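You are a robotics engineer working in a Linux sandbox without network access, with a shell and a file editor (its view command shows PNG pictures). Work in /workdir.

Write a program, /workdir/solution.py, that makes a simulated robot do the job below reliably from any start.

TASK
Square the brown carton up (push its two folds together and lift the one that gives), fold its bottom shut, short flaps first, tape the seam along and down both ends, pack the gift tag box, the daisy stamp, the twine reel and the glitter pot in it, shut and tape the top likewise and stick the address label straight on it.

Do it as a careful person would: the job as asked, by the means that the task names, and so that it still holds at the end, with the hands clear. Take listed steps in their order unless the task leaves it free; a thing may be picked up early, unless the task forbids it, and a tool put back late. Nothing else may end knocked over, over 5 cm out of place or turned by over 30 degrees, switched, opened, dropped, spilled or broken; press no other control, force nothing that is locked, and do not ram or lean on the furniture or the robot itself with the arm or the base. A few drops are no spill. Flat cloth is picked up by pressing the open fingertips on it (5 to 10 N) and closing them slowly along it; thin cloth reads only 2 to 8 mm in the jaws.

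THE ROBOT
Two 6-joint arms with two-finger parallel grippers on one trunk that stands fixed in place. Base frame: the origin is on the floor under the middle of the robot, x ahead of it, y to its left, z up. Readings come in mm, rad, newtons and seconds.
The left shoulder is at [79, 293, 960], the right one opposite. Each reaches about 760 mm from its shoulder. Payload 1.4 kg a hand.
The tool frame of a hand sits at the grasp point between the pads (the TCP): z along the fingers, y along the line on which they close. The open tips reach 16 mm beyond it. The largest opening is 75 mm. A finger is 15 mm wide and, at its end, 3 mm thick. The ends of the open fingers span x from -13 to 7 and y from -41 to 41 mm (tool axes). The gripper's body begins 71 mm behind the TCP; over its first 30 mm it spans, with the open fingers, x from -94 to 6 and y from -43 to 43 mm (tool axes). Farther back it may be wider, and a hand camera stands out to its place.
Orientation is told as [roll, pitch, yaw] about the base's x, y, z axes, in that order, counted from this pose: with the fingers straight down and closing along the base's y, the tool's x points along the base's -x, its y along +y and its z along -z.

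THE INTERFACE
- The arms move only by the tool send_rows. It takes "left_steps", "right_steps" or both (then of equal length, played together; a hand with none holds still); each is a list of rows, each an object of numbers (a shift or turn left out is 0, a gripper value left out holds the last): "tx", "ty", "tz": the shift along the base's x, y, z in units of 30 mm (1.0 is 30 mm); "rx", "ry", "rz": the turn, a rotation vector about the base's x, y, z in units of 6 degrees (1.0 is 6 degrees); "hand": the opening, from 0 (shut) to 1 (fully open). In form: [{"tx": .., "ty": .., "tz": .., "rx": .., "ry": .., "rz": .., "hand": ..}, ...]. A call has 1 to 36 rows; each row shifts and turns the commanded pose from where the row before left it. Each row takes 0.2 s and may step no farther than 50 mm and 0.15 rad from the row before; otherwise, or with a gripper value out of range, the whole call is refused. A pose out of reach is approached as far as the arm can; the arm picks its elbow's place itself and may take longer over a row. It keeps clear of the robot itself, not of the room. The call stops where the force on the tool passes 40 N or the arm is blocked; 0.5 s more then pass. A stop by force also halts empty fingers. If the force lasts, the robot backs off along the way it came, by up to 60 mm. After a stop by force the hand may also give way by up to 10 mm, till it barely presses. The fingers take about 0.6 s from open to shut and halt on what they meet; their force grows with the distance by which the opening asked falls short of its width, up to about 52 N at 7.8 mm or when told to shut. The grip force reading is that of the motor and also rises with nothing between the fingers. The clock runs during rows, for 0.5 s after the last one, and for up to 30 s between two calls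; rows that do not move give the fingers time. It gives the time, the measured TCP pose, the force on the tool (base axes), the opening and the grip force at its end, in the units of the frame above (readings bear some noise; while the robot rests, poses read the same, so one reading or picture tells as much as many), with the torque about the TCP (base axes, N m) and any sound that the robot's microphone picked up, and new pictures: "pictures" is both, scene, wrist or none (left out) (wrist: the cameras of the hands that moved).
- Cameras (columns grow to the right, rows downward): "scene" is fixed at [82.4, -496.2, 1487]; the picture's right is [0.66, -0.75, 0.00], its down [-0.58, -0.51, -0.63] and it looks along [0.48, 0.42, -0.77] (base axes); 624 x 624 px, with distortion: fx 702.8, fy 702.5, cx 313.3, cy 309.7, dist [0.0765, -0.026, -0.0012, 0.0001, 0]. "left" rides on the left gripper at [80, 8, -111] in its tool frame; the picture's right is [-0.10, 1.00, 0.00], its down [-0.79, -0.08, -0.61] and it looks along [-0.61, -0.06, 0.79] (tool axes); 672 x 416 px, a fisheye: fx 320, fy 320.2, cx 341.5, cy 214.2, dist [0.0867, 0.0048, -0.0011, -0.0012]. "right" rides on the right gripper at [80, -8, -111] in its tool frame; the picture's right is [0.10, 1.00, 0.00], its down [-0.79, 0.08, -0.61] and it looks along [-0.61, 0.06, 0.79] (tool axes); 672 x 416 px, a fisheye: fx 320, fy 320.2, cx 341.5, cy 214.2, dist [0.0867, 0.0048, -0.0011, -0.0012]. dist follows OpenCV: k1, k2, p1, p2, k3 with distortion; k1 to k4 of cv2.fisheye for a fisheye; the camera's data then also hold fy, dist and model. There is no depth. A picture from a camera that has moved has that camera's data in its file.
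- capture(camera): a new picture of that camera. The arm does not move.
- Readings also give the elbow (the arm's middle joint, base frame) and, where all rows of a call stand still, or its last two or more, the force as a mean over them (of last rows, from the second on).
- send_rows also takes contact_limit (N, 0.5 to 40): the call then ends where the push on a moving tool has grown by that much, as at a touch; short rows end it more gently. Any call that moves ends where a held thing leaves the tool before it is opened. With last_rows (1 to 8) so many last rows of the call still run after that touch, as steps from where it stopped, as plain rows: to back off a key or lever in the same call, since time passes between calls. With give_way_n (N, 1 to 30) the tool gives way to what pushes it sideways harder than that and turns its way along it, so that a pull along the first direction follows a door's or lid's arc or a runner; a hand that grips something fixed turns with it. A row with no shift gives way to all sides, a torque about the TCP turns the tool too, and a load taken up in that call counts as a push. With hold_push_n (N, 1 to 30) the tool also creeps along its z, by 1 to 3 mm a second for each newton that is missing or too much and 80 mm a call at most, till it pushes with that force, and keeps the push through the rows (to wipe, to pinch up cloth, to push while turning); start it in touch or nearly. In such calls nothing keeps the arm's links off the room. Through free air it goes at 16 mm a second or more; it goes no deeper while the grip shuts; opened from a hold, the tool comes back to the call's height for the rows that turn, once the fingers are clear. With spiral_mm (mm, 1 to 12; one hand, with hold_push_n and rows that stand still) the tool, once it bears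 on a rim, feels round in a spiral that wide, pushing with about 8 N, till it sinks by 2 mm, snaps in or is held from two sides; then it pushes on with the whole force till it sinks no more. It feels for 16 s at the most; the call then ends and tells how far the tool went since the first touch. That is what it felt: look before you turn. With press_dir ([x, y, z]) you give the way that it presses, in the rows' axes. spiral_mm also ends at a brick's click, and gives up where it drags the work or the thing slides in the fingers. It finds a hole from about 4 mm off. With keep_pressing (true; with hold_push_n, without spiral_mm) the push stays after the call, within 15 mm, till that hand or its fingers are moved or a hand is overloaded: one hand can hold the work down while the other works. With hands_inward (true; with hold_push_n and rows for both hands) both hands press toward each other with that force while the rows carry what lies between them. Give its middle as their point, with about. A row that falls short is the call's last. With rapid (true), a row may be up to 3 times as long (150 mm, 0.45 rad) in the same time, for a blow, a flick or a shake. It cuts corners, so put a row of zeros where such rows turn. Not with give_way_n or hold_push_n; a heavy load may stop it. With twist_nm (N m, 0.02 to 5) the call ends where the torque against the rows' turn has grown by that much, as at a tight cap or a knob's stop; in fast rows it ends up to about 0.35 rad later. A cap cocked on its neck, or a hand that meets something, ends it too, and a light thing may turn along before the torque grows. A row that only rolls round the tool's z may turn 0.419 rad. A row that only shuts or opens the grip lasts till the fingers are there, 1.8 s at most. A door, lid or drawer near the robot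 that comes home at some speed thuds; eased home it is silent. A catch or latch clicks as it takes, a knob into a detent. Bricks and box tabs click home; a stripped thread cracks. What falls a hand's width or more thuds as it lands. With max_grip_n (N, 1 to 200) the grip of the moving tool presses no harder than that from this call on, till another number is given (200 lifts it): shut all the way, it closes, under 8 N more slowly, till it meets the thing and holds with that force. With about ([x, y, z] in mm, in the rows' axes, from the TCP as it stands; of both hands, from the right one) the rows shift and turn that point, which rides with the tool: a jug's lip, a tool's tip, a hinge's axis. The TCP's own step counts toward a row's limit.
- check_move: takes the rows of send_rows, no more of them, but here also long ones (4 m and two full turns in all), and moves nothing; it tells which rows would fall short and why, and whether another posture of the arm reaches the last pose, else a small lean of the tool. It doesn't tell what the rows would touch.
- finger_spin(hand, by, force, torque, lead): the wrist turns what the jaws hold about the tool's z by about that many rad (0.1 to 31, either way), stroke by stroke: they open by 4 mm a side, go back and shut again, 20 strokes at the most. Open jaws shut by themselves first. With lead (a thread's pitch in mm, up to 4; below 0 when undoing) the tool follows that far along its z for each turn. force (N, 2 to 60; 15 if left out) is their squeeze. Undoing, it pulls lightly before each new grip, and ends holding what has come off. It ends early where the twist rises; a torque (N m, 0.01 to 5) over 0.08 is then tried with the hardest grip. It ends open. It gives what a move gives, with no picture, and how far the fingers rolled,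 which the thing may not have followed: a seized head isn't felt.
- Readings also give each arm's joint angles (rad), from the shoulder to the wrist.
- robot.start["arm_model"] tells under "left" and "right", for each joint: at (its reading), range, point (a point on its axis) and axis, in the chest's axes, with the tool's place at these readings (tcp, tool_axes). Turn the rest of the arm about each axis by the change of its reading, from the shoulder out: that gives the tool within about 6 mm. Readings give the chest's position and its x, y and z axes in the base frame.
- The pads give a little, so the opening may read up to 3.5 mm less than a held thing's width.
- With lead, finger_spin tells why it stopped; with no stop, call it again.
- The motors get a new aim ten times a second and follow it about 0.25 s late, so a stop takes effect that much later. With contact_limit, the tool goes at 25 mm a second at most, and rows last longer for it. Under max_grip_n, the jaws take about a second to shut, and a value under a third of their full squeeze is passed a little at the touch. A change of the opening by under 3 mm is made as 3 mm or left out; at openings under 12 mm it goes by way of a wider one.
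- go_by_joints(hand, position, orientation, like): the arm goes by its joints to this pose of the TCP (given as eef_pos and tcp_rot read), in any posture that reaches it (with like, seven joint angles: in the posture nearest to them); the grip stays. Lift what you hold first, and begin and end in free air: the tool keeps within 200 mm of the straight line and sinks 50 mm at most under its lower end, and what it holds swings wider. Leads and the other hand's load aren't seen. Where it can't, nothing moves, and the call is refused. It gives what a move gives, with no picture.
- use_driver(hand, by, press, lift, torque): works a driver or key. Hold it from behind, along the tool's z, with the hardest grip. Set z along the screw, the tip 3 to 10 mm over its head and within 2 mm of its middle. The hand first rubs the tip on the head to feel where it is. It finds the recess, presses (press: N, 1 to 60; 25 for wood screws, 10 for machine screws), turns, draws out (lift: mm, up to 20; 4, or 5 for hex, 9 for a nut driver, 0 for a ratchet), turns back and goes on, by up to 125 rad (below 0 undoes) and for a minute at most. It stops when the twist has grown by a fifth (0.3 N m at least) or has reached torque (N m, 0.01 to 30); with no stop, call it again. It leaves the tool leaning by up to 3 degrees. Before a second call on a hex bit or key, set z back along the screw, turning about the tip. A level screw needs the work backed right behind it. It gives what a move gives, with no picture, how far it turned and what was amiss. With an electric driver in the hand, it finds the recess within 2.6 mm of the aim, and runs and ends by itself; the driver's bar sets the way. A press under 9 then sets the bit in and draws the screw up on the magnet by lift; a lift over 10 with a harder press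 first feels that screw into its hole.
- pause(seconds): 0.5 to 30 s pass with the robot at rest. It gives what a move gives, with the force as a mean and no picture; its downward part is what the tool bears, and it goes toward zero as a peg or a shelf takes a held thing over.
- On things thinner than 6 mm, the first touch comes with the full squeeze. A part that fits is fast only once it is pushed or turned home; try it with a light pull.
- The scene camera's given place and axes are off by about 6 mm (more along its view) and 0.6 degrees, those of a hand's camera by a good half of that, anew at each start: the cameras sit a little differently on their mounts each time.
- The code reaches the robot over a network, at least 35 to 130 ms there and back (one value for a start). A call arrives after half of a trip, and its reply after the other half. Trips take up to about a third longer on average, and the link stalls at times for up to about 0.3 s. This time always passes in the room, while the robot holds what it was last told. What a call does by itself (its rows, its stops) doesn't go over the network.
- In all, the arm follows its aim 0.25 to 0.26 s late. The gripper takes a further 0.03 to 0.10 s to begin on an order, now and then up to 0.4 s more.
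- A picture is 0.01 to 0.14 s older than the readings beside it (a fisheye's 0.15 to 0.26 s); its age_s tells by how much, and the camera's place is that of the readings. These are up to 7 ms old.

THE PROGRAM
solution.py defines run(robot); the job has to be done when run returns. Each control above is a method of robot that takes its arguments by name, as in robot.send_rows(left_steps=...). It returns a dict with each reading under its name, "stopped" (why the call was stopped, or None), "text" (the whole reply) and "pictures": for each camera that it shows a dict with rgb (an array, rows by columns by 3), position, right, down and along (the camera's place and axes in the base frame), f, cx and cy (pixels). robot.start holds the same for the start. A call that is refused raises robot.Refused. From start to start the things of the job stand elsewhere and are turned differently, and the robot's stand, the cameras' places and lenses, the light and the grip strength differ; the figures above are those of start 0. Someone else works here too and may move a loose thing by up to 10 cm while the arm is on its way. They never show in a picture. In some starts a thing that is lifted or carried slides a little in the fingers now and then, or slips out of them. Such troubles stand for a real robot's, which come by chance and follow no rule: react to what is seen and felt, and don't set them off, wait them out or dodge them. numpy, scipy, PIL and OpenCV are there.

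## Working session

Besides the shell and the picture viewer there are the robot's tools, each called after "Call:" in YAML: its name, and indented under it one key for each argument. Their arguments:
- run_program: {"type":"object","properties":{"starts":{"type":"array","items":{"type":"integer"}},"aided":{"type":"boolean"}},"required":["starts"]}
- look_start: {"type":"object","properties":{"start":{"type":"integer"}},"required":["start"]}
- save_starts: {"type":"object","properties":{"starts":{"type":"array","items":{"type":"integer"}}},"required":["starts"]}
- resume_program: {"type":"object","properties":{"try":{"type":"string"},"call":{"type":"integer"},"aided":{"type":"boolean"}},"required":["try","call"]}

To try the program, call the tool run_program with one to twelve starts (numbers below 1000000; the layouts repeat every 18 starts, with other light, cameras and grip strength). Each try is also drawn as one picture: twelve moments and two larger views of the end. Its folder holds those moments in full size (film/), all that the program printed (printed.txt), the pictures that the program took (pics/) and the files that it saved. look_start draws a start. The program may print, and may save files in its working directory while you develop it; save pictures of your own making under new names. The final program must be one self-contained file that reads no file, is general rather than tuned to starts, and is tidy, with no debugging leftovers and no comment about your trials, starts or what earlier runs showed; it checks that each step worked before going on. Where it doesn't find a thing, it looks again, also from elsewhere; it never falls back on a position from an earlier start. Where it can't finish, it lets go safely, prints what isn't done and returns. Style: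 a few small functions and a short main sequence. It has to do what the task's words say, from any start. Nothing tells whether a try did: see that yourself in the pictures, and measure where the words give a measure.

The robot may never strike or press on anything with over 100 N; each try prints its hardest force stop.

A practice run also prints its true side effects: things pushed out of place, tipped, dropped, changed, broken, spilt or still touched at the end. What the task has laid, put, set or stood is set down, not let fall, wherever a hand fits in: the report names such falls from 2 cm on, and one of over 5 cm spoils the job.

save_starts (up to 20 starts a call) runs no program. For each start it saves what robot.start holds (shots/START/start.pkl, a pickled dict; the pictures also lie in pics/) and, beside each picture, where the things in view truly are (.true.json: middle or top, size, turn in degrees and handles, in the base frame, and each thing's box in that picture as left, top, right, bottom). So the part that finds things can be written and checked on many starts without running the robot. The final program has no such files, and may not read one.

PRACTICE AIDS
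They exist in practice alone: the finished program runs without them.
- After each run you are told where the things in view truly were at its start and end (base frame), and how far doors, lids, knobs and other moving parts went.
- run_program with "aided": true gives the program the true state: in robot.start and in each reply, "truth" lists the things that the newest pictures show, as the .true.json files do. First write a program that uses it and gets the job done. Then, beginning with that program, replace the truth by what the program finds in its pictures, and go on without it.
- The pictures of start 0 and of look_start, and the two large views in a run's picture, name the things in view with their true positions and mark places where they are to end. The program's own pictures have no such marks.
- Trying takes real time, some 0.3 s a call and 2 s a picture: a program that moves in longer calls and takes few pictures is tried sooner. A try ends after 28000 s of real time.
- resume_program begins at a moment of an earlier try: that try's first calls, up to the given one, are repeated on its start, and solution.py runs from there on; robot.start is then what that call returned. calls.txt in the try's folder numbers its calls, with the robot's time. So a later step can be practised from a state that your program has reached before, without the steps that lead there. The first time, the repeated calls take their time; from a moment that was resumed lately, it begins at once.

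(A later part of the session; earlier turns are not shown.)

```bash
cd /workdir; cat src/f_c_fold.py
```

```text
# ---------------------------------------------------------------- working the carton

def drag_flat(rig, goal):
    """Presses open fingertips on the flat carton and draws it to a place."""
    carton = rig.carton
    yaws, leans = vec(*itertools.product(range(0, 360, 15), range(0, 51, 10))).T
    fronts = slide(underside(carton), goal, (0, 0, 0.25, 0.5, 0.75, 1))
    paths = fronts @ touch(vec([0, -75, 60], *[[0, -75, 7]] * 5), Z, (turn(Z, yaws) @ turn(Y, leans) @ DOWN)[:, None])[0]
    arm, plan = rig.either({arm: best(arm, paths, rig.fixtures(), 1, leans / 10 + weakness(arm, paths[:, 1], 12)) for arm in rig.arms})
    rig.grip({arm: 1})
    approach(rig, {arm: plan})
    rig.move({arm: plan[1]}, speed=10)
    pull = 3 * unit((plan[-1] - plan[1])[:3, 3] + 0.1 * Z)
    rig.work({arm: [(T, share * pull - 10 * Z) for T, share in zip(plan[1:], (0, 1, 1, 1, 1))]}, most=5)
    reached = arm.now() if rig.robot else arm.goal
    rig.go({arm: [(reached, -10 * Z), reached, pose(50 * Z) @ reached]}, speed=15)
    carton.T = lying(goal, carton.shear).T
    rig.rest(arm)


def plan_opening(rig, angles):
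    """The ways of a hand at each fold as the carton opens by these angles, and the places of the wall that stays on the mat."""
    (left, right), front = rig.arms, underside(rig.carton)
    widest = np.maximum.accumulate(angles)
    late, ups = np.interp(widest, (55, 97), (0, 1)), np.interp(widest[3:], (35, 62), (0, 26))
    fronts = front @ pose(-60 * late[:, None] * Y)
    folds = (fronts @ pose((0, -105, BOARD), turn(X, -angles)) @ pose(-153.5 * Y))[:, :3, 3]
    # Where the fold juts out over the table's edge, the fingers push it with their roots: so the wrist gives less.
    deep = 50 * (apply(inv(rig.mat), folds[0])[0] < TABLE_EDGE - 20)
    right.point = TIP - deep * Z
    tips = folds - np.r_[16, 14, np.full(11, 8), 20, 35][:, None] * front[:3, 1] + np.r_[45, np.interp(angles[1:], (2, 60), (-6, -10))][:, None] * Z
    leans, yaws, more, overs = vec(*itertools.product(range(-20, 61, 5), range(-30, 31, 10), (0, 15), (10, 18))).T[..., None]
    paths = tip_at(tips, front[:3, :3] @ turn(Y, -leans - more * late) @ turn(X, -overs) @ facing(-Z, Y) @ turn(Z, yaws)) @ pose(deep * (1 - late)[:, None] * Z)
    costs = (np.abs(leans) + np.abs(yaws) + more + 2 * overs)[:, 0] / 5 + 2 * weakness(right, paths[:, 4], 25, front[:3, 1])
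    plans = {right: rig.choose(right, paths, [], 0, costs)}
    stops = vec([0, 122, 55], [0, 117, 4], [0, 110, 0], *[[0, 106 - up / slope, up] for up, slope in zip(ups, np.tan(np.radians(widest[3:])))])
    leans, unders, yaws = vec(*itertools.product(range(5, 51, 5), range(15, 41, 5), range(-40, 41, 10))).T[..., None]
    axes = turn(X, -18 * late) @ turn(Y, -leans) @ turn(X, -unders) @ facing(-Z, -X) @ turn(Z, yaws)
    paths = tip_at((fronts @ pose(stops))[:, :3, 3], front[:3, :3] @ axes)
    # The fingertip's low corner should lead, and meet the fold at the height of its crease.
    leads, heights = 15 * axes[:, 0, 1, 0] * np.sign(axes[:, 0, 2, 0]), 6 * np.abs(axes[:, 0, 2, 1])
    costs = np.abs(leans - 15)[:, 0] / 5 + 4 * np.abs(heights - 3.2) + 2 * np.abs(leads - 3.5) + 2 * weakness(left, paths[:, 4], 22, front[:3, 1])
    merit, mark, path = best(left, paths, rig.fixtures(*lying(fronts, angles - 90).blocks()), 0, costs)
    plans[left] = rig.adopt(left, merit, min(mark, np.interp(merit - mark, (70, 90), (-1.4, 0.2)) if mark > 0 else mark - 1.4), path)
    return plans, fronts


def open_up(rig):
    """Pushes the two folds of the flat carton together and raises the one that gives."""
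    flat = rig.carton.shear < -80
    angles = np.maximum(vec(2, 2, 2, 3, 5, 12, 24, 35, 48, 62, 78, 97, 70, 45, 25), 0 if flat else rig.carton.shear + 90)
    (left, right), (plans, fronts) = rig.arms, plan_opening(rig, angles)
    inward = fronts[0, :3, 1]
    most = min(arm.strength(arm.joints(plans[arm][4])[0], inward) + 4 * (arm is left) for arm in rig.arms)
    note("strength", *[arm.strength(arm.joints(plans[arm][4])[0], inward).round() for arm in rig.arms], *[(fronts[0, :3, :3].T @ plans[arm][4][:3, :3])[1, k] for arm, k in ((left, 0), (right, 2))])
    rig.adopt(right, 0, (most - 21) / 4, None)
    pushes = np.minimum(vec(0, 0, 4, 14, 25, 25, 21, 12, 6, 3, 2, 2, 0, 0, 0), most if flat else 8)[:, None]
    presses = np.r_[0, 0, np.full(6, 7), np.zeros(7)][:, None]
    forces = {right: pushes * (fronts[0, :3, :3] @ turn(X, -angles / 3) @ Y), left: -(0.9 * pushes + 1) * inward - presses * Z}

    def advance(steps, speed):
        rig.go({arm: list(zip(plans[arm][steps], forces[arm][steps])) for arm in rig.arms}, speed)
        brief(rig, "open", left.force, right.force, "%.1f" % np.linalg.norm(apply(left.now(), TIP) - apply(right.now(), right.point)))
        return np.linalg.norm(apply(left.now(), TIP) - apply(right.now(), right.point))

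    rig.grip({left: 0, right: 0})
    approach(rig, plans, None)
    rig.move({arm: plans[arm][1] for arm in rig.arms}, speed=15, within=1.5)
    rig.go({left: [(plans[left][2], -7 * Z)]}, speed=5)
    advance([2, 3], 4)
    for _ in range(4):
        opened = advance([4] * 15, 4) - advance([5] * 8 + [6], 4) > 4 or not flat
        if opened:
            break
    for steps, speed in (([7, 8], 4), ([9, 10, 11], 6), ([12, 13, 14], 15)) if opened else (([4, 3, 2, 1], 6),):
        advance(steps, speed)
    rig.move({arm: pose(40 * Z - 25 * arm.sign * inward) @ arm.goal for arm in rig.arms})
    right.unload()
    rig.expect(opened, "the carton's folds did not give")
    rig.carton = lying(fronts[-1], OPENED)


def stand_up(rig, goal):
    """Takes the lying carton by its upper flap, draws its far lower edge to the goal while raising it, and rolls it upright over that edge."""
    carton = rig.carton
    edge = pose((inv(carton.T) @ carton.flap("long", -1, end=-1) @ pose(FLAP * Z * (carton.folds["long", -1, -1] < 45)))[:3, 3])
    tilts, lifts = vec(0, 0, 0, 12, 25, 38, 50, 61, 72, 72, 81, 90, 90, 90), vec(0, 0, 0, 0, 0, 3, 7, 10, 12, 6, 3, 0, 0, 0)
    start = carton.T @ edge @ pose(R=turn(Y, 90))
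    end = goal @ pose(R=turn(Z, 180 * (goal[:3, 1] @ start[:3, 1] < 0))) @ edge
    stages = carton.moved(pose(lifts[:, None] * Z) @ slide(start, end, np.minimum(tilts / 72, 1)) @ pose(R=turn(Y, tilts - 90)) @ inv(edge))
    paths, costs = [], []
    for first, last, along, yaw, roll in itertools.product((-15, -25, -35, -45), (-4, 4, 12), (-60, -40, -20, 0), range(-50, 51, 10), (0, 180)):
        flaps = stages.flap("long", 1, np.interp(tilts, (0, 72, 90), (first, -6, last)))
        flaps[:3] = pose(vec([-45, 0, 8], [-10, 0, -0.5 * abs(first)], [0, 0, 0]) @ start[:3, :3].T) @ flaps[:3]
        flaps[-1] = flaps[-1] @ pose((0, 0, 55))
        heights = 35 + max(-first - 25, 0) * (tilts > 0)
        paths.append(flaps @ pose(along * X + heights[:, None] * Z, turn(Y, yaw) @ turn(X, 180) @ turn(Z, roll)))
        costs.append(abs(first) / 5 + (last + abs(along) / 2 + abs(yaw) / 2) / 12)
    blocks, openings = rig.fixtures(*stages.blocks(but=[("long", 1, 1)])), np.r_[0.8, 0.8, np.zeros(10), 0.6, 0.6]
    arm, plan = rig.either({arm: best(arm, np.array(paths), blocks, openings, np.array(costs)) for arm in rig.arms})
    rig.rest(rig.other(arm))
    pinch(rig, {arm: plan}, 0.8, 3)
    rig.or_else, carton.T = [carton.moved()], goal
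    rig.go({arm: plan[3:9]}, speed=12)
    brief(rig, "raised", arm.lag()[0])
    rig.go({arm: [(T, -press * Z) for T, press in zip(plan[9:-1], (0, 1, 3, 4))]}, speed=10)
    brief(rig, "stood", arm.lag()[0])
    release(rig, {arm: plan[-1]}, 0.6)


def pinches(rig, arm, stages, kind, side, things=()):
    """A plan to take an upright flap from above, to keep hold of it through the carton's stages, and to let go."""
    paths, costs = [], []
    middle = 0 if kind == "short" else side * arm.sign * 55
    bends = (0, -7, -14) if np.any(np.greater(stages.shear, 20)) else (0,)
    for bend, height, along, yaw, roll in itertools.product(bends, (52, 62), (-30, -15, 0, 15, 30), range(-60, 61, 10), (0, 180)):
        grips = stages.flap(kind, side, bend * np.clip(stages.shear / 40, 0, 1)) @ pose((middle + along, 0, height), turn(Y, yaw) @ turn(X, 180) @ turn(Z, roll))
        grips[[0, -1]] = lifted(grips[[0, -1]])
        paths.append(grips)
        costs.append((abs(along) + abs(yaw) / 2 - 2 * bend + height) / 12)
    openings = np.r_[0.5, 0.5, np.zeros(len(grips) - 4), 0.5, 0.5]
    return best(arm, np.array(paths), rig.fixtures(*stages.blocks(but=[(kind, side, 1)]), *things), openings, np.array(costs))


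def pinch(rig, plans, opening=0.5, steps=2):
    """Takes hold of flaps as the first poses of each hand's plan tell."""
    rig.grip({arm: opening for arm in plans})
    approach(rig, plans)
    rig.go({arm: plan[1:steps] for arm, plan in plans.items()}, speed=10)
    rig.grip({arm: 0 for arm in plans}, rows=5)
    note("pinched", [arm.width for arm in plans])
    rig.expect(all(1 < arm.width < 8 for arm in plans), "the fingers missed the flap")
    for arm in plans:
        arm.taken_at = arm.goal


def release(rig, goals, opening=0.5):
    """Ends all pushing, opens the hands and takes them to these poses."""
    rig.go({arm: [arm.goal] for arm in goals})
    for arm in goals:
        arm.unload()
    rig.grip({arm: opening for arm in goals})
    rig.move(goals, speed=15, within=6)


def square(rig, spot, over=57):
    """Takes both short flaps, bends the carton past square so that it stays square, and sets it on the spot."""
    carton = rig.carton
    shears = np.r_[[carton.shear] * 2, np.linspace(carton.shear, over, 7), over / 2, 0, 0, 0]
    places = slide(carton.T @ pose(R=turn(Z, carton.shear / 2)), spot, np.r_[0, 0, 0, 0.4, 0.8, np.ones(8)]) @ pose(R=turn(Z, -shears / 2))
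    places[:, 2, 3] += np.r_[0, 0, np.full(9, 10), -3, -3]
    plans, others = {}, []
    for arm in rig.arms:
        plans[arm] = rig.adopt(arm, *pinches(rig, arm, carton.moved(places, shears), "short", -arm.sign, others))
        others = [(T, half + 15) for T, half in arm_blocks(arm, plans[arm], 0.5)]
    pinch(rig, plans)
    rig.go({arm: plan[2:9] for arm, plan in plans.items()}, speed=12)
    rig.go({arm: plan[9:-1] for arm, plan in plans.items()}, speed=12)
    carton.T, carton.shear = spot, 0.0
    release(rig, {arm: plan[-1] for arm, plan in plans.items()})


def hold(rig, arms, flaps, spot):
    """The one of these hands that does it best pinches one of these flaps. Returns it, and its way to draw the carton to the spot."""
    stages = rig.carton.moved(slide(rig.carton.T, spot, (0, 0, 0.25, 0.5, 0.75, 1, 1)))
    arm, plan = rig.either({arm: max([pinches(rig, arm, stages, *flap) for flap in flaps], key=lambda plan: plan[0]) for arm in arms})
    rig.rest(rig.other(arm))
    pinch(rig, {arm: plan})
    return arm, plan


def shift(rig, spot):
    """Draws the carton to a spot by one of its upright flaps, in two goes if it has to turn far."""
    for goal in slide(rig.carton.T, spot, [1] if within(rig.carton.T, spot, 999, 60) else [0.3, 1]):
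        if not within(rig.carton.T, goal, 12, 4):
            arm, plan = hold(rig, rig.arms, [flap for flap in PANELS if rig.carton.folds[(*flap, 1)] < 20], goal)
            rig.go({arm: plan[2:-1]}, speed=12)
            rig.work({arm: [(plan[-2], np.zeros(3))]}, most=2)
            rig.carton.T = goal
            release(rig, {arm: plan[-1]})
            locate(rig)


def sweep(rig, arm, kind, side, angles, things, radius=58):
    """The best way for shut fingers to come to a flap, to sweep it through these angles and to draw back."""
    frames, options = rig.carton.flap(kind, side, angles), []
    stages = rig.carton.moved()
    stages.folds[kind, side, 1] = angles + 2
    for along in (0, -20, 20) if kind == "short" else (0,):
        points = (frames @ pose(vec([along, 20, radius + 15], *[[along, 2, radius]] * (len(angles) - 2), [along, 22, radius])))[:, :3, 3]
        poses, slopes = touch(points, frames[:, :3, 1], DOWNWARD[:, None])
        rises = -DOWNWARD[..., 2] @ frames[:, :3, 2].T
        poses[..., :3, 3] += (np.maximum(-slopes, 0) * (FLAP - radius) / np.maximum(rises, 0.3))[..., None] * frames[:, :3, 1]
        costs = abs(along) / 100 + 12 * np.maximum(np.interp(angles, (40, 80), (0.25, 0.1)) - slopes, 0)
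        options.append(smoothest(arm, poses, rig.fixtures(*stages.blocks(), *things), 0, costs))
        if options[-1][1] > 2:
            break
    return rig.adopt(arm, *max(options, key=lambda option: option[0]))


def bend(rig, kind, side):
    """Pinches a flap, bends it part of the way down and lets its crease set."""
    carton, first = rig.carton, rig.carton.folds[kind, side, 1]
    angles, folded = vec(first, first, 20, 40, 56, 32, 32), carton.moved()
    folded.folds[kind, side, 1] = angles
    places = list(itertools.product(range(-60, 61, 30) if kind == "long" else range(-40, 41, 20), range(-50, 51, 10)))
    places += [(end * 92, end * yaw) for end in (1, -1) for yaw in range(0, 91, 10) if kind == "long"]
    grips = np.array([pose((along, 0, 61), turn(Y, yaw) @ turn(X, 180) @ turn(Z, roll)) for along, yaw in places for roll in (0, 180)])
    paths = carton.flap(kind, side, angles) @ grips[:, None] @ pose(-np.r_[45, np.zeros(5), 45][:, None] * Z)
    blocks = rig.fixtures(*folded.blocks(but=[(kind, side, 1)]))
    costs = np.abs(grips[:, 0, 3]) / 10 * (kind == "short")
    arm, plan = rig.either({arm: best(arm, paths, blocks, np.r_[0.45, 0.45, 0, 0, 0, 0.35, 0.35], costs) for arm in rig.arms})
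    rig.rest(rig.other(arm))
    pinch(rig, {arm: plan}, 0.45)
    arm.point = apply(inv(plan[1]) @ carton.flap(kind, side), (0, 0, 0))
    rig.go({arm: [(T, -6 * Z) for T in plan[1:5]]}, speed=12)
    rig.wait(6)
    snap(rig, "bent")
    rig.go({arm: [(plan[5], -4 * Z)]}, speed=12)
    carton.folds[kind, side, 1] = 32
    release(rig, {arm: plan[-1]}, 0.35)


def fold_short(rig, side):
    """Sweeps a short flap down into the carton and lets its crease set, while the other hand holds the carton."""
    carton, arm, other = rig.carton, rig.arms[side < 0], rig.arms[side > 0]
    _, holding = hold(rig, [other], [("short", -side)] if carton.folds["short", -side, 1] < 20 else [("long", 1), ("long", -1)], carton.T)
    first = carton.folds["short", side, 1]
    angles = np.r_[first, np.linspace(first, 150, 10 - int(first // 15)), 112, 90]
    plan = sweep(rig, arm, "short", side, angles, arm_blocks(other))
    rig.grip({arm: 0})
    rig.travel(arm, plan[0], within=2)
    pushes = -carton.flap("short", side, angles)[:, :3, 1] * np.interp(angles - first, (0, 15 + first, 90), (0, 3.5, 4.5))[:, None]
    backing = 2 * carton.wall("short", side)[:3, 1] * (first < 20) - pushes * (1, 1, 0) - 13 * Z
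    rig.work({arm: list(zip(plan, pushes))[1:-2], other: [(other.goal, push) for push in backing[1:-2]]}, within=7, helper=other)
    rig.wait(5)
    snap(rig, "folded")
    rig.go({arm: plan[-2:], other: [other.goal] * 2}, speed=12)
    carton.folds["short", side, 1] = 88
    rig.rest(arm)
    release(rig, {other: holding[-1]})


def press_long(rig):
    """Presses both long flaps down together, a hand on each, so that the carton stays where it is, and lets their creases set."""
    carton, paths = rig.carton, {}
    rig.grip({arm: 0 for arm in rig.arms})
    for arm in rig.arms:
        first = carton.folds["long", -arm.sign, 1]
        angles = np.r_[first - 4, np.linspace(first - 2, 90, 5), 70, 52]
        plan = sweep(rig, arm, "long", -arm.sign, angles, [block(carton.T, (0, -400, TOP + 15), (400 * arm.sign, 400, 600))])
        approach(rig, {arm: plan})
        paths[arm] = list(zip(plan, -carton.flap("long", -arm.sign, angles)[:, :3, 1] * (0.6, 0.6, 1) * vec(0, 0, 3, 6, 8, 10, 0, 0)[:, None]))
    rig.work({arm: path[1:-2] for arm, path in paths.items()}, most=3)
    rig.wait(6)
    snap(rig, "pressed")
    rig.go({arm: path[-2:] for arm, path in paths.items()}, speed=12)
    carton.folds["long", 1, 1] = carton.folds["long", -1, 1] = 52
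    rig.rest(*rig.arms)


def press_top(rig, arm, places, press, things):
    """Presses shut fingertips on the taped top, at one of the places (x, y, cost) where they are clear of these things."""
    axes = ORIENTATIONS[touch(Z, Z, ORIENTATIONS)[1] > 0.3]
    points = places[:, None, None] * (1, 1, 0) + (TOP + vec(35, 0))[:, None] * Z
    paths = touch(apply(rig.carton.T, points), Z, axes[:, None])[0].reshape(-1, 2, 4, 4)
    plan = rig.choose(arm, paths, things + rig.carton.blocks(), 0, np.repeat(places[:, 2], len(axes)) + weakness(arm, paths[:, -1], press))
    rig.grip({arm: 0})
    rig.travel(arm, plan[0], within=2)
    rig.go({arm: [plan[1], (plan[1], -press * Z)]}, speed=10)


def lift_off(rig, arm):
    rig.go({arm: [arm.goal, pose(45 * Z) @ arm.goal]}, speed=15)
    rig.rest(arm)


def on_bottom(spot):
    return flat_pose(*spot[:2, 3], heading(spot), TABLE + TOP)


def tip_over(rig, spot):
    """Takes the carton between two fingertips and tips it on to its right side. The right hand lets it down and slips out."""
    (left, right), carton = rig.arms, rig.carton
    tilts = vec(0, 0, 0, 0, 10, 20, 30, 40, 50, 60, 70, 76, 82, 87, 90, 90)
    levels = slide(carton.T, spot, np.minimum(tilts / 60, 1))
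    frames = levels @ pose(R=turn(Y, -tilts))
    frames[:, 2, 3] = TABLE + (HALF[2] + FLAP) * np.cos(np.radians(tilts)) + HALF[0] * np.sin(np.radians(tilts))
    stages, normals = carton.moved(frames), frames[:, :3, 0]
    outs, squeezes = HALF[0] + np.r_[30, 6, np.zeros(13), 30], np.r_[0, 0, 0, np.full(8, 3.5), 4, 4, 4, 4, 0]
    points = frames[:, :3, 3] + 18 * frames[:, :3, 2]
    tips = points - (outs + 3)[:, None] * normals
    tips[-5:] = (frames[-5:] @ pose((-HALF[0], 0, TOP)))[:, :3, 3] + vec(32, 30, 12, -15, -40)[:, None] * spot[:3, 0]
    tips[-5:, 2] = TABLE + vec(24, 7, 6, 6, 15)
    paths, costs = [], []
    for first, least, yaw, side in itertools.product((10, 20, 30), (8, 13, 18), range(-50, 51, 10), (1, -1)):
        dips = np.interp(tilts, (20, 60, 70, 76, 82), (first, least, least, 22, 32))
        paths.append(tip_at(tips, levels[:, :3, :3] @ turn(Z, yaw) @ turn(Y, dips) @ facing(X, side * Y)))
        costs.append(abs(yaw) / 15 + first / 20 + least / 2)
    plans = {right: rig.choose(right, np.array(paths), carton.moved(np.concatenate([frames[:9], pose(999 * Z) @ frames[9:]])).blocks(), 0, np.array(costs))}
    poses, slopes = touch(points + outs[:, None] * normals, normals, DOWNWARD[:, None])
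    plans[left] = rig.adopt(left, *smoothest(left, poses, rig.fixtures(*stages.blocks()), 0, 10 * np.maximum(0.2 - slopes, 0), 3))
    rig.grip({left: 0, right: 0})
    approach(rig, plans)
    rig.move({arm: plan[1] for arm, plan in plans.items()}, speed=12, within=2)
    forces = {left: -squeezes[:, None] * normals, right: (squeezes * np.interp(tilts, (70, 82), (1, 0)))[:, None] * normals}
    paths = {arm: list(zip(plan, forces[arm])) for arm, plan in plans.items()}
    rig.carton = Carton(frames[-1] @ pose(R=turn(X, 180)), carton.shear, {(kind, side, -end): angle for (kind, side, end), angle in carton.folds.items()})
    rig.or_else = [carton, rig.carton.moved(on_bottom(spot))]
    rig.work({arm: path[3:11] for arm, path in paths.items()}, within=9, most=4, across=True)
    for k in range(11, len(tilts)):
        rig.go({arm: [path[k]] for arm, path in paths.items()}, speed=10)
        brief(rig, tilts[k], *[arm.lag()[0] for arm in rig.arms])
    rig.rest(right, left)
```

```bash
cd /workdir; cat src/g_gun.py src/h_pack.py src/i_label.py
```

```text
# ---------------------------------------------------------------- the tape gun

ROLLER, ROLL = vec(142, -48, 0), vec(37, 12, 0)
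GUN = vec(*[[x, -16, 0, 19] for x in range(-140, -20, 25)], *[[37 + 28 * np.cos(a), 12 + 28 * np.sin(a), 0, 32] for a in np.arange(7) * 0.9],
          [100, 0, 0, 27], [120, -30, 14, 14], [120, -30, -14, 14], [142, -48, 14, 13], [142, -48, -14, 13])


def gun_grip(at, lean, slant=0):
    """The hand's pose on the handle, in the gun's frame: leaning toward the roll, with the camera behind."""
    return pose((at, -16, -6 + lean / 5.5), turn(Z, slant) @ facing(turn(Y, -lean) @ -Z, -X))


WORK_GRIP = gun_grip(-42, 0) @ pose(R=turn(Z, 180))


def gun_on_seam(y, z, degrees):
    """The gun's pose in the carton's frame, with its roller at y, z and its nose pointing at an angle from the seam."""
    nose = turn(X, degrees) @ Y
    R = np.column_stack([nose, np.cross(nose, X), -X])
    return pose(vec(0, y, z) - R @ ROLLER, R)


def hold_gun(arm, grip):
    """Tells the arm that it holds the gun by this grip."""
    arm.load, arm.grip, arm.taken_at = "gun", grip, arm.goal
    arm.held = np.column_stack([apply(inv(grip), GUN[:, :3]), GUN[:, 3]])
    arm.weight, arm.weight_at, arm.point = 4.0, apply(inv(grip), (25, 0, 0)), apply(inv(grip), ROLLER)


def gun_room(rig, guns):
    """How far the gun in these poses stays from other things, and its weight from the table's edge."""
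    bodies = (guns[..., None, :, :] @ pose(GUN[:, :3]))[..., :3, 3]
    gaps = distances(bodies, rig.fixtures(*rig.carton.blocks(), but=("table", "gun"))) - GUN[:, 3]
    return np.minimum(gaps.min(-1), (inv(rig.mat) @ guns[..., None, :, :] @ pose(vec(0, 50)[:, None] * X))[..., 0, 3].min(-1) - TABLE_EDGE - 18)


def down_to_work_grip(rig, places):
    grips = above(rig.right, places @ WORK_GRIP, 0, 6)
    return np.stack([above(rig.right, grips, 60), grips], -3)


def gun_berths(rig):
    """Places for the lying gun from which the hand can take it for work, and what each costs."""
    grid = itertools.product(range(-245, 101, 15), range(-420, -59, 20), range(-132, 133, 12))
    places = rig.mat @ flat_pose(*vec(*grid).T, 29) @ pose(-WORK_GRIP[:3, 3] * (1, 1, 0))
    places = places[rig.right.margin(places @ WORK_GRIP) > -0.3]
    places = places[gun_room(rig, places) > 12]
    ways = down_to_work_grip(rig, places)
    marks = rate(rig.right, ways, rig.fixtures(*rig.carton.blocks(), but=["gun"]), 0.8)
    inward = (inv(rig.mat) @ places[:, None] @ pose(GUN[:, :3]))[..., 1, 3].max(1) + MAT[1] + 30
    costs = np.array([gap(rig.places["gun"], place) @ (0.04, 0.04) for place in places]) + np.maximum(inward, 0) / 10 - np.minimum(marks, 4)
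    costs += 60 * np.linalg.norm(ways[:, 1, :2, 2], axis=1)
    order = np.argsort(costs + 999 * (marks < 1.5))[:min(80, (marks >= 1.5).sum())]
    rig.expect(len(order), "there is no place from which the tape gun can be taken")
    return places[order], costs[order] - costs[order[0]]


def take_gun(rig, way_to):
    """Takes the gun by its handle, on a way that depends on its place. Returns that way.
    A handle that is met aslant is held lightly at first, so that the gun can swing into line."""
    arm = rig.right
    way = reach_for(rig, arm, "gun", way_to, 0.8)
    grip = inv(rig.places["gun"]) @ way[1]
    askew = np.cross(grip[:3, 1], Y * np.sign(grip[1, 1]))
    slant = np.degrees(np.arcsin(abs(askew[2])))
    rig.move({arm: way[1]}, speed=15, within=1.5)
    rig.grip({arm: 0}, rows=7, max_grip_n=6 if slant > 5 else 200)
    note("gun width", arm.width, slant)
    rig.expect(19 < arm.width < 26 + slant, "the fingers missed the tape gun's handle")
    rig.homes.setdefault("gun", rig.places.pop("gun"))
    hold_gun(arm, pose(grip[:3, 3], Rotation.from_rotvec(np.arcsin(askew)).as_matrix() @ grip[:3, :3]))
    return way


def swing_gun(rig, places, costs):
    """Takes the lying gun with the camera behind it, and slides it to the best of these places, or else to one on the way there."""
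    arm, shares = rig.right, vec(0, 0, 0, 0.33, 0.67, 1, 1, 1)
    options = vec(*itertools.product((-70, -95, -120), (0, 15, 30, 45), [0]), *itertools.product((-138, -149), (45, 55), (0, -18, -36)))
    grips = np.array([gun_grip(at, lean, slant * (shares == 0)) @ pose(-(10 + lean) * vec(1, 0, 0, 0, 0, 0, 0, 0.7)[:, None] * Z) for at, lean, slant in options])
    places = np.concatenate([places, rig.mat @ flat_pose(-190, vec(-250, -310, -250, -310), vec(-30, -30, -10, -10), 29)])
    costs = np.r_[costs, np.full(4, 40)]

    def way_to(start):
        guns = np.array([slide(start, place, shares) for place in places])
        paths = pose(vec(45, 0, 8, 8, 8, 8, 0, 40)[:, None] * Z) @ guns[:, None] @ grips
        tight = 5 * np.maximum(8 - gun_room(rig, guns[:, 3:6]).min(1), 0)
        return rig.choose(arm, paths.reshape(-1, 8, 4, 4), rig.carton.blocks(), 0.8, ((costs + tight)[:, None] - options @ (0.1, 0, 0.2)).ravel(), ["gun"])

    way = take_gun(rig, way_to)
    rig.go({arm: way[2:4]}, speed=10)
    rig.go({arm: way[4:-1]}, speed=10, max_grip_n=200)
    rig.move({arm: way[-2]}, speed=6, within=8)
    set_free(rig, arm, 0.8, way[-1])
    rig.rest(arm)
    seek(rig, "gun")


def plan_work_grip(rig, place):
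    return best(rig.right, down_to_work_grip(rig, place[None]), rig.fixtures(*rig.carton.blocks(), but=["gun"]), 0.8)


def lift_gun(rig):
    take_gun(rig, lambda place: rig.adopt(rig.right, *plan_work_grip(rig, place)))
    rig.move({rig.right: above(rig.right, rig.right.goal, 30)}, speed=10)


def back_wall(rig):
    """Sets the left hand's open fingertips against the left end."""
    arm, carton = rig.left, rig.carton
    leans, yaws, sides = vec(*itertools.product(range(35, 96, 5), (0, -8, 8), (1, -1))).T
    axes = carton.T[:3, :3] @ turn(X, -leans) @ turn(Y, yaws) @ turn(Z, 90 - 90 * sides) @ facing(-Z, Y)
    paths = touch(apply(carton.T, [(0, HALF[1] + out, TOP - 22) for out in (25, 1)]), carton.T[:3, 1], axes[:, None])[0]
    plan = rig.choose(arm, paths, carton.blocks() + arm_blocks(rig.right), 1, np.abs(leans - 80) / 4 + np.abs(yaws) / 2)
    rig.grip({arm: 1})
    approach(rig, {arm: plan}, 3)
    rig.move({arm: plan[1]}, speed=10, within=2)


def hold_seam(rig):
    """Closes both long flaps with the left hand's fingers, drawing them together toward the seam."""
    arm, carton = rig.left, rig.carton
    lean, y = vec(*itertools.product(range(10, 61, 5), (50, 75))).T
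    axes = carton.T[:3, :3] @ turn(X, -lean) @ facing(-Z, Y)
    paths = touch(apply(carton.T, y[:, None, None] * Y + (TOP + vec(72, 35, 15, 0))[:, None] * Z), Z, axes[:, None])[0]
    shut = carton.moved()
    shut.folds.update({(kind, side, 1): 90 for kind, side in PANELS})
    plan = rig.choose(arm, paths, shut.blocks() + arm_blocks(rig.right), 1, weakness(arm, paths[:, -1], 14) + y / 25)
    rig.travel(arm, plan[0], within=2)
    for T, press, opening in zip([*plan[1:], plan[-1]], (2, 5, 7, 11), (1, 0.7, 0.4, 0.3)):
        arm.opening = opening
        rig.work({arm: [(T, -press * Z)]}, most=3)
    carton.folds = shut.folds


def steady(rig, stops, press):
    """Presses the left hand's fingertips on the taped top, clear of the gun's further way."""
    guns = rig.carton.T @ np.array([gun_on_seam(*stop[:3]) for stop in stops[::2]])
    things = [part for T in guns for part in blocks_of("gun", T) + arm_blocks(rig.right, T @ rig.right.grip, 0.3)]
    press_top(rig, rig.left, vec(*[(x, y, x / 9) for x in (0, 20, 40, 60) for y in (-60, -30, 0, 30, 60)]), press, things)


def roll(rig, stops, backing=0.0, press=0.0, speed=6):
    """Takes the roller through stops (y, z, the nose's angle, push along y, push along z). The left hand may back the carton and press on it."""
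    (left, right), carton = rig.arms, rig.carton
    pushes = vec(*[(0, *stop[3:]) for stop in stops]) @ carton.T[:3, :3].T
    paths = {right: list(zip(rig.choose(right, carton.T @ np.array([[gun_on_seam(*stop[:3]) for stop in stops]]) @ right.grip, [], 0.3), pushes))}
    if backing:
        paths[left] = [(left.goal, -backing * push * (1, 1, 0) - press * Z) for push in pushes]
    rig.work(paths, speed, within=4, most=3, helper=left)
    gunlog(rig)


def tape(rig):
    """Runs the gun up the right end, along the seam and down the left end, and cuts the tape there."""
    (left, right), carton = rig.arms, rig.carton
    end, top, low = HALF[1] + 12, TOP + 11, TOP - 48
    rig.travel(right, carton.T @ gun_on_seam(-end - 45, low, 268) @ right.grip, speed=25)
    back_wall(rig)
    rig.move({right: carton.T @ gun_on_seam(-end - 10, low, 268) @ right.grip}, speed=10, within=2)
    roll(rig, [(-end, low, 268, 0, 0), (-end, low, 268, 7, 0), (-end, TOP - 16, 264, 7, 0), (-end, TOP - 14, 264, 0, 0)], 1)
    snap(rig, "wall")
    rig.move({left: pose(25 * carton.T[:3, 1]) @ left.goal}, speed=15)
    glance(rig)
    hold_seam(rig)
    roll(rig, [(-end - 2, TOP + 5, 260, 0, 0), (-end + 8, top + 3, 258, 0, 0), (-98, top, 256, 0, -3), (-95, top, 256, 0, -11)])
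    snap(rig, "corner")
    lift_off(rig, left)
    roll(rig, [(y, top, 243 - y / 8, 0.5, -11) for y in (-55, -10, 35, 80)], speed=10)
    snap(rig, "along")
    glance(rig)
    stops = [(80, top, 233, 0, -11), (96, top, 230, 0.5, -9), (104, top, 229, 0.5, -2), (end + 3, top - 3, 228, 0.5, 0), (end + 4, TOP - 14, 226, 0, -0.5),
             (end, TOP - 16, 225, -6, 0), (end, low, 224, -6, -0.5), (end, low, 240, -5, 0), (end, low, 255, -3, 0), (end + 30, low + 10, 255, 0, 0)]
    steady(rig, stops, 25)
    roll(rig, stops[1:5])
    roll(rig, stops[5:7], 0.5, 25)
    snap(rig, "down")
    rig.sounds = ""
    roll(rig, stops[7:9], 0.5, 25)
    note("sounds", rig.sounds)
    roll(rig, stops[9:], 0.5, 25)
    snap(rig, "cut")
    lift_off(rig, left)


# ---------------------------------------------------------------- the goods

# Name: width, height, whether it is round, and its place on the carton's floor.
GOODS = {"gift tag box": (45, 28, False, (41, 26)), "daisy stamp": (36, 25, False, (-17, 34)),
         "twine reel": (44, 34, True, (-16, -35)), "glitter pot": (40, 34, True, (40, -37))}
PAD, FLOOR = vec(-3, 0, 7), -45.5


def item_grip(name, lean):
    """The hand's pose on a thing, in the thing's frame, leaning so that the camera rises."""
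    R = turn(Y, lean) @ DOWN
    return pose((GOODS[name][1] - 8) * Z - R @ PAD, R)


def wide_open(name):
    return (GOODS[name][0] + 24) / 75


def plan_stowing(rig, arm, name):
    """How to lean the hand on a thing, and its way down into the carton, which is hardly longer than the hand."""
    carton, (width, _, _, (x, y)) = rig.carton, GOODS[name]
    options = vec(*itertools.product(range(5, 31, 5), (90, -90), (-10, -5, 0, 5, 10), range(-12, 21, 4), (3, 7)))
    lean, side, yaw, tilt, drop = options.T[..., None]
    shares, heights = vec(0, 0.4, 1, 1, 1), vec(160, 110, 70, 35, 0) + drop + width / 2 * np.abs(np.sin(np.radians(tilt)))
    places = pose(vec(0, y, FLOOR) + x * shares[:, None] * X + heights[..., None] * Z, turn(Y, -tilt * shares - 8 * (1 - shares)) @ turn(Z, side + yaw))
    paths = carton.T @ places @ item_grip(name, lean)
    inside = [part for other, T in rig.packed.items() for part in blocks_of(other, carton.T @ T)]
    marks = rate(arm, paths, rig.fixtures(*carton.blocks(), *inside), (width + 4) / 75, touching=False)
    k = np.argmax(np.where(marks > 0, marks - drop[:, 0] / 12, marks - 9))
    note("stow", name, options[k])
    return lean[k, 0], rig.adopt(arm, 0, marks[k] + 1, paths[k])


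def grips_on(name, place, lean):
    """All ways down to a grip on a thing that stands in this place."""
    grips = place @ pose(R=turn(Z, np.arange(0, 360, 15 if GOODS[name][2] else 180))) @ item_grip(name, np.reshape(lean, (-1, 1)))
    return pose(vec(50, 0)[:, None] * Z) @ grips.reshape(-1, 1, 4, 4)


def plan_pick(rig, arm, name, place, lean):
    return best(arm, grips_on(name, place, lean), rig.fixtures(*rig.carton.blocks(), but=[name]), wide_open(name))


def pick(rig, arm, name, lean):
    way = reach_for(rig, arm, name, lambda place: rig.adopt(arm, *plan_pick(rig, arm, name, place, lean)), wide_open(name))
    rig.move({arm: way[1]}, speed=12, within=1.5)
    rig.grip({arm: 0}, rows=7, max_grip_n=20)
    note("width", name, arm.width)
    rig.expect(abs(arm.width + 1 - GOODS[name][0]) < 4, f"the fingers missed the {name}")
    arm.load, arm.grip, arm.taken_at, arm.held = name, inv(rig.places.pop(name)) @ way[1], way[1], vec([*PAD[:2], 14, 30])
    rig.move({arm: way[0]}, speed=12)


def carry(rig, arm, way):
    """Takes the thing in a hand to the start of a way, and down it."""
    rig.travel(arm, way[0], speed=30, within=2)
    for T in way[1:]:
        rig.move({arm: T}, speed=10, within=2)
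    rig.expect(abs(arm.width + 1 - GOODS[arm.load][0]) < 4, f"the {arm.load} has slipped")


def pass_on(rig, arm, name, lean):
    """The other hand sets a thing down on the mat where this one can take it with this lean."""
    giver, leans = rig.other(arm), vec(-30, -15, 0, 15)
    room = rig.fixtures(*rig.carton.blocks(), but=[name])
    spots = np.array([rig.mat @ flat_pose(x, y, yaw, 0) for x in range(-165, 61, 25) for y in range(-10, 191, 25) for yaw in range(0, 360, 30)])
    spots = spots[distances(spots[:, :3, 3] + 15 * Z, rig.fixtures(*rig.carton.blocks(), but=[name, "table"])) > 55]
    takes = rate(arm, np.array([grips_on(name, spot, lean)[0] for spot in spots]), room, wide_open(name))
    takes = takes.reshape(-1, 2, 6).max(1).repeat(2, 0).ravel()
    lays = pose(vec(50, 2)[:, None] * Z) @ (spots @ item_grip(name, leans[:, None]))[:, :, None]
    firsts = vec(*[plan_pick(rig, giver, name, rig.places[name], each)[1] for each in leans])
    marks = np.minimum(np.minimum(rate(giver, lays.reshape(-1, 2, 4, 4), room, wide_open(name)).reshape(len(leans), -1), takes), firsts[:, None])
    i, j = np.unravel_index(marks.argmax(), marks.shape)
    way = rig.adopt(giver, 0, marks[i, j], lays[i, j])
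    rig.rest(arm)
    pick(rig, giver, name, leans[i])
    carry(rig, giver, way)
    set_free(rig, giver, wide_open(name), way[0])


def pack(rig, arm, name):
    lean, way = plan_stowing(rig, arm, name)
    if plan_pick(rig, arm, name, rig.places[name], lean)[1] < 0.5:
        pass_on(rig, arm, name, lean)
    rig.rest(rig.other(arm))
    pick(rig, arm, name, lean)
    carry(rig, arm, way)
    snap(rig, "down")
    arm.unload()
    rig.grip({arm: (GOODS[name][0] + 7) / 75}, max_grip_n=200)
    rig.packed[name] = pose((*GOODS[name][3], FLOOR), turn(Z, 90))
    rig.go({arm: way[-2::-1]}, speed=12)


# ---------------------------------------------------------------- the label

LABEL, PINCHED = vec(57, 38), 13
LABEL_PLACE = pose((31, 0, TOP), turn(Z, -90))


def label_ways(frames, tips, dips):
    """Paths of the fingertips through points of a label's frames, jaws above and below it, and what each costs."""
    options = vec(*itertools.product(dips, (0, -15, 15), (1, -1)))
    axes = np.array([turn(Y, dip) @ turn(Z, yaw) @ facing(X, side * Y) for dip, yaw, side in options])
    return frames @ tip_at(tips, axes[:, None]), options[:, 0] / 6 + np.abs(options[:, 1]) / 8


def plan_label(rig):
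    """The left hand's way to peel the label off its feeder, and its way to lay it on the far half of the top, far end first."""
    arm, end = rig.left, (PINCHED - LABEL[0]) * X
    things = rig.fixtures(*rig.carton.blocks(), but=["label"])
    arc = LABEL[0] * X + turn(Y, vec(50, 50, 35, 20, 10, 3, 3)) @ (end - (LABEL[0] - 2) * X) + vec([0, 0, 20], *[[0, 0, 0]] * 5, [-45, 0, 12])
    takes = label_ways(rig.places["feeder"], end + vec([-35, 0, 0], [0, 0, 0], [-5, 0, 35], [-15, 0, 90]), range(10, 56, 5))
    lays = label_ways(rig.carton.T @ LABEL_PLACE, arc, range(25, 66, 5))
    pairs = [[best(arm, paths[k::6], things, opening, costs[k::6]) for (paths, costs), opening in ((takes, 0.35), (lays, 0.1))] for k in range(6)]
    return [rig.adopt(arm, *plan) for plan in max(pairs, key=lambda pair: pair[0][0] + pair[1][0])]


def lay_label(rig):
    left = rig.left
    rig.grip({left: 0.35})
    for _ in range(3):
        place = rig.places["label"] = rig.places["feeder"]
        take, lay = plan_label(rig)
        rig.travel(left, take[0], within=1.5)
        if not find(rig, "feeder") or within(place, rig.places["feeder"], 5, 4):
            break
    snap(rig, "label", left)
    rig.move({left: take[1]}, speed=8, within=1.5)
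    rig.grip({left: 0}, rows=6)
    note("label width", left.width)
    del rig.places["label"]
    rig.go({left: take[2:]}, speed=6)
    left.held = vec([0, 0, 50, 40], [0, 0, 90, 45])
    rig.travel(left, lay[0], speed=25, within=2)
    left.unload()
    snap(rig, "over")
    rig.go({left: lay[1:-1]}, speed=6)
    press_top(rig, rig.right, vec([LABEL_PLACE[0, 3], -10, 0]), 8, arm_blocks(left))
    rig.grip({left: 0.12})
    rig.move({left: lay[-1]}, speed=5)
    for arm in rig.arms:
        lift_off(rig, arm)


def smooth_down(rig, place):
    """Presses the fingertips on the label all over, place by place."""
    spots = vec(*[(x * (1 if y else -1), y, 0) for y in (-26, 0, 26) for x in np.linspace(48, -48, 7)])
    axes = ORIENTATIONS[touch(Z, Z, ORIENTATIONS)[1] > 0.3]
    paths = touch(apply(place, spots), Z, axes[:, None])[0]
    arm, plan = rig.either({arm: best(arm, paths, rig.around(arm), 0, 8 * axes[:, 2, 2]) for arm in rig.arms})
    rig.grip({arm: 0})
    rig.travel(arm, pose(12 * Z) @ plan[0], within=2)
    rig.go({arm: [goal for T in plan for goal in (pose(9 * Z) @ T, pose(9 * Z) @ T, T, *[(T, -9 * Z)] * 3, T, pose(9 * Z) @ T)]}, speed=20)
    lift_off(rig, arm)
```

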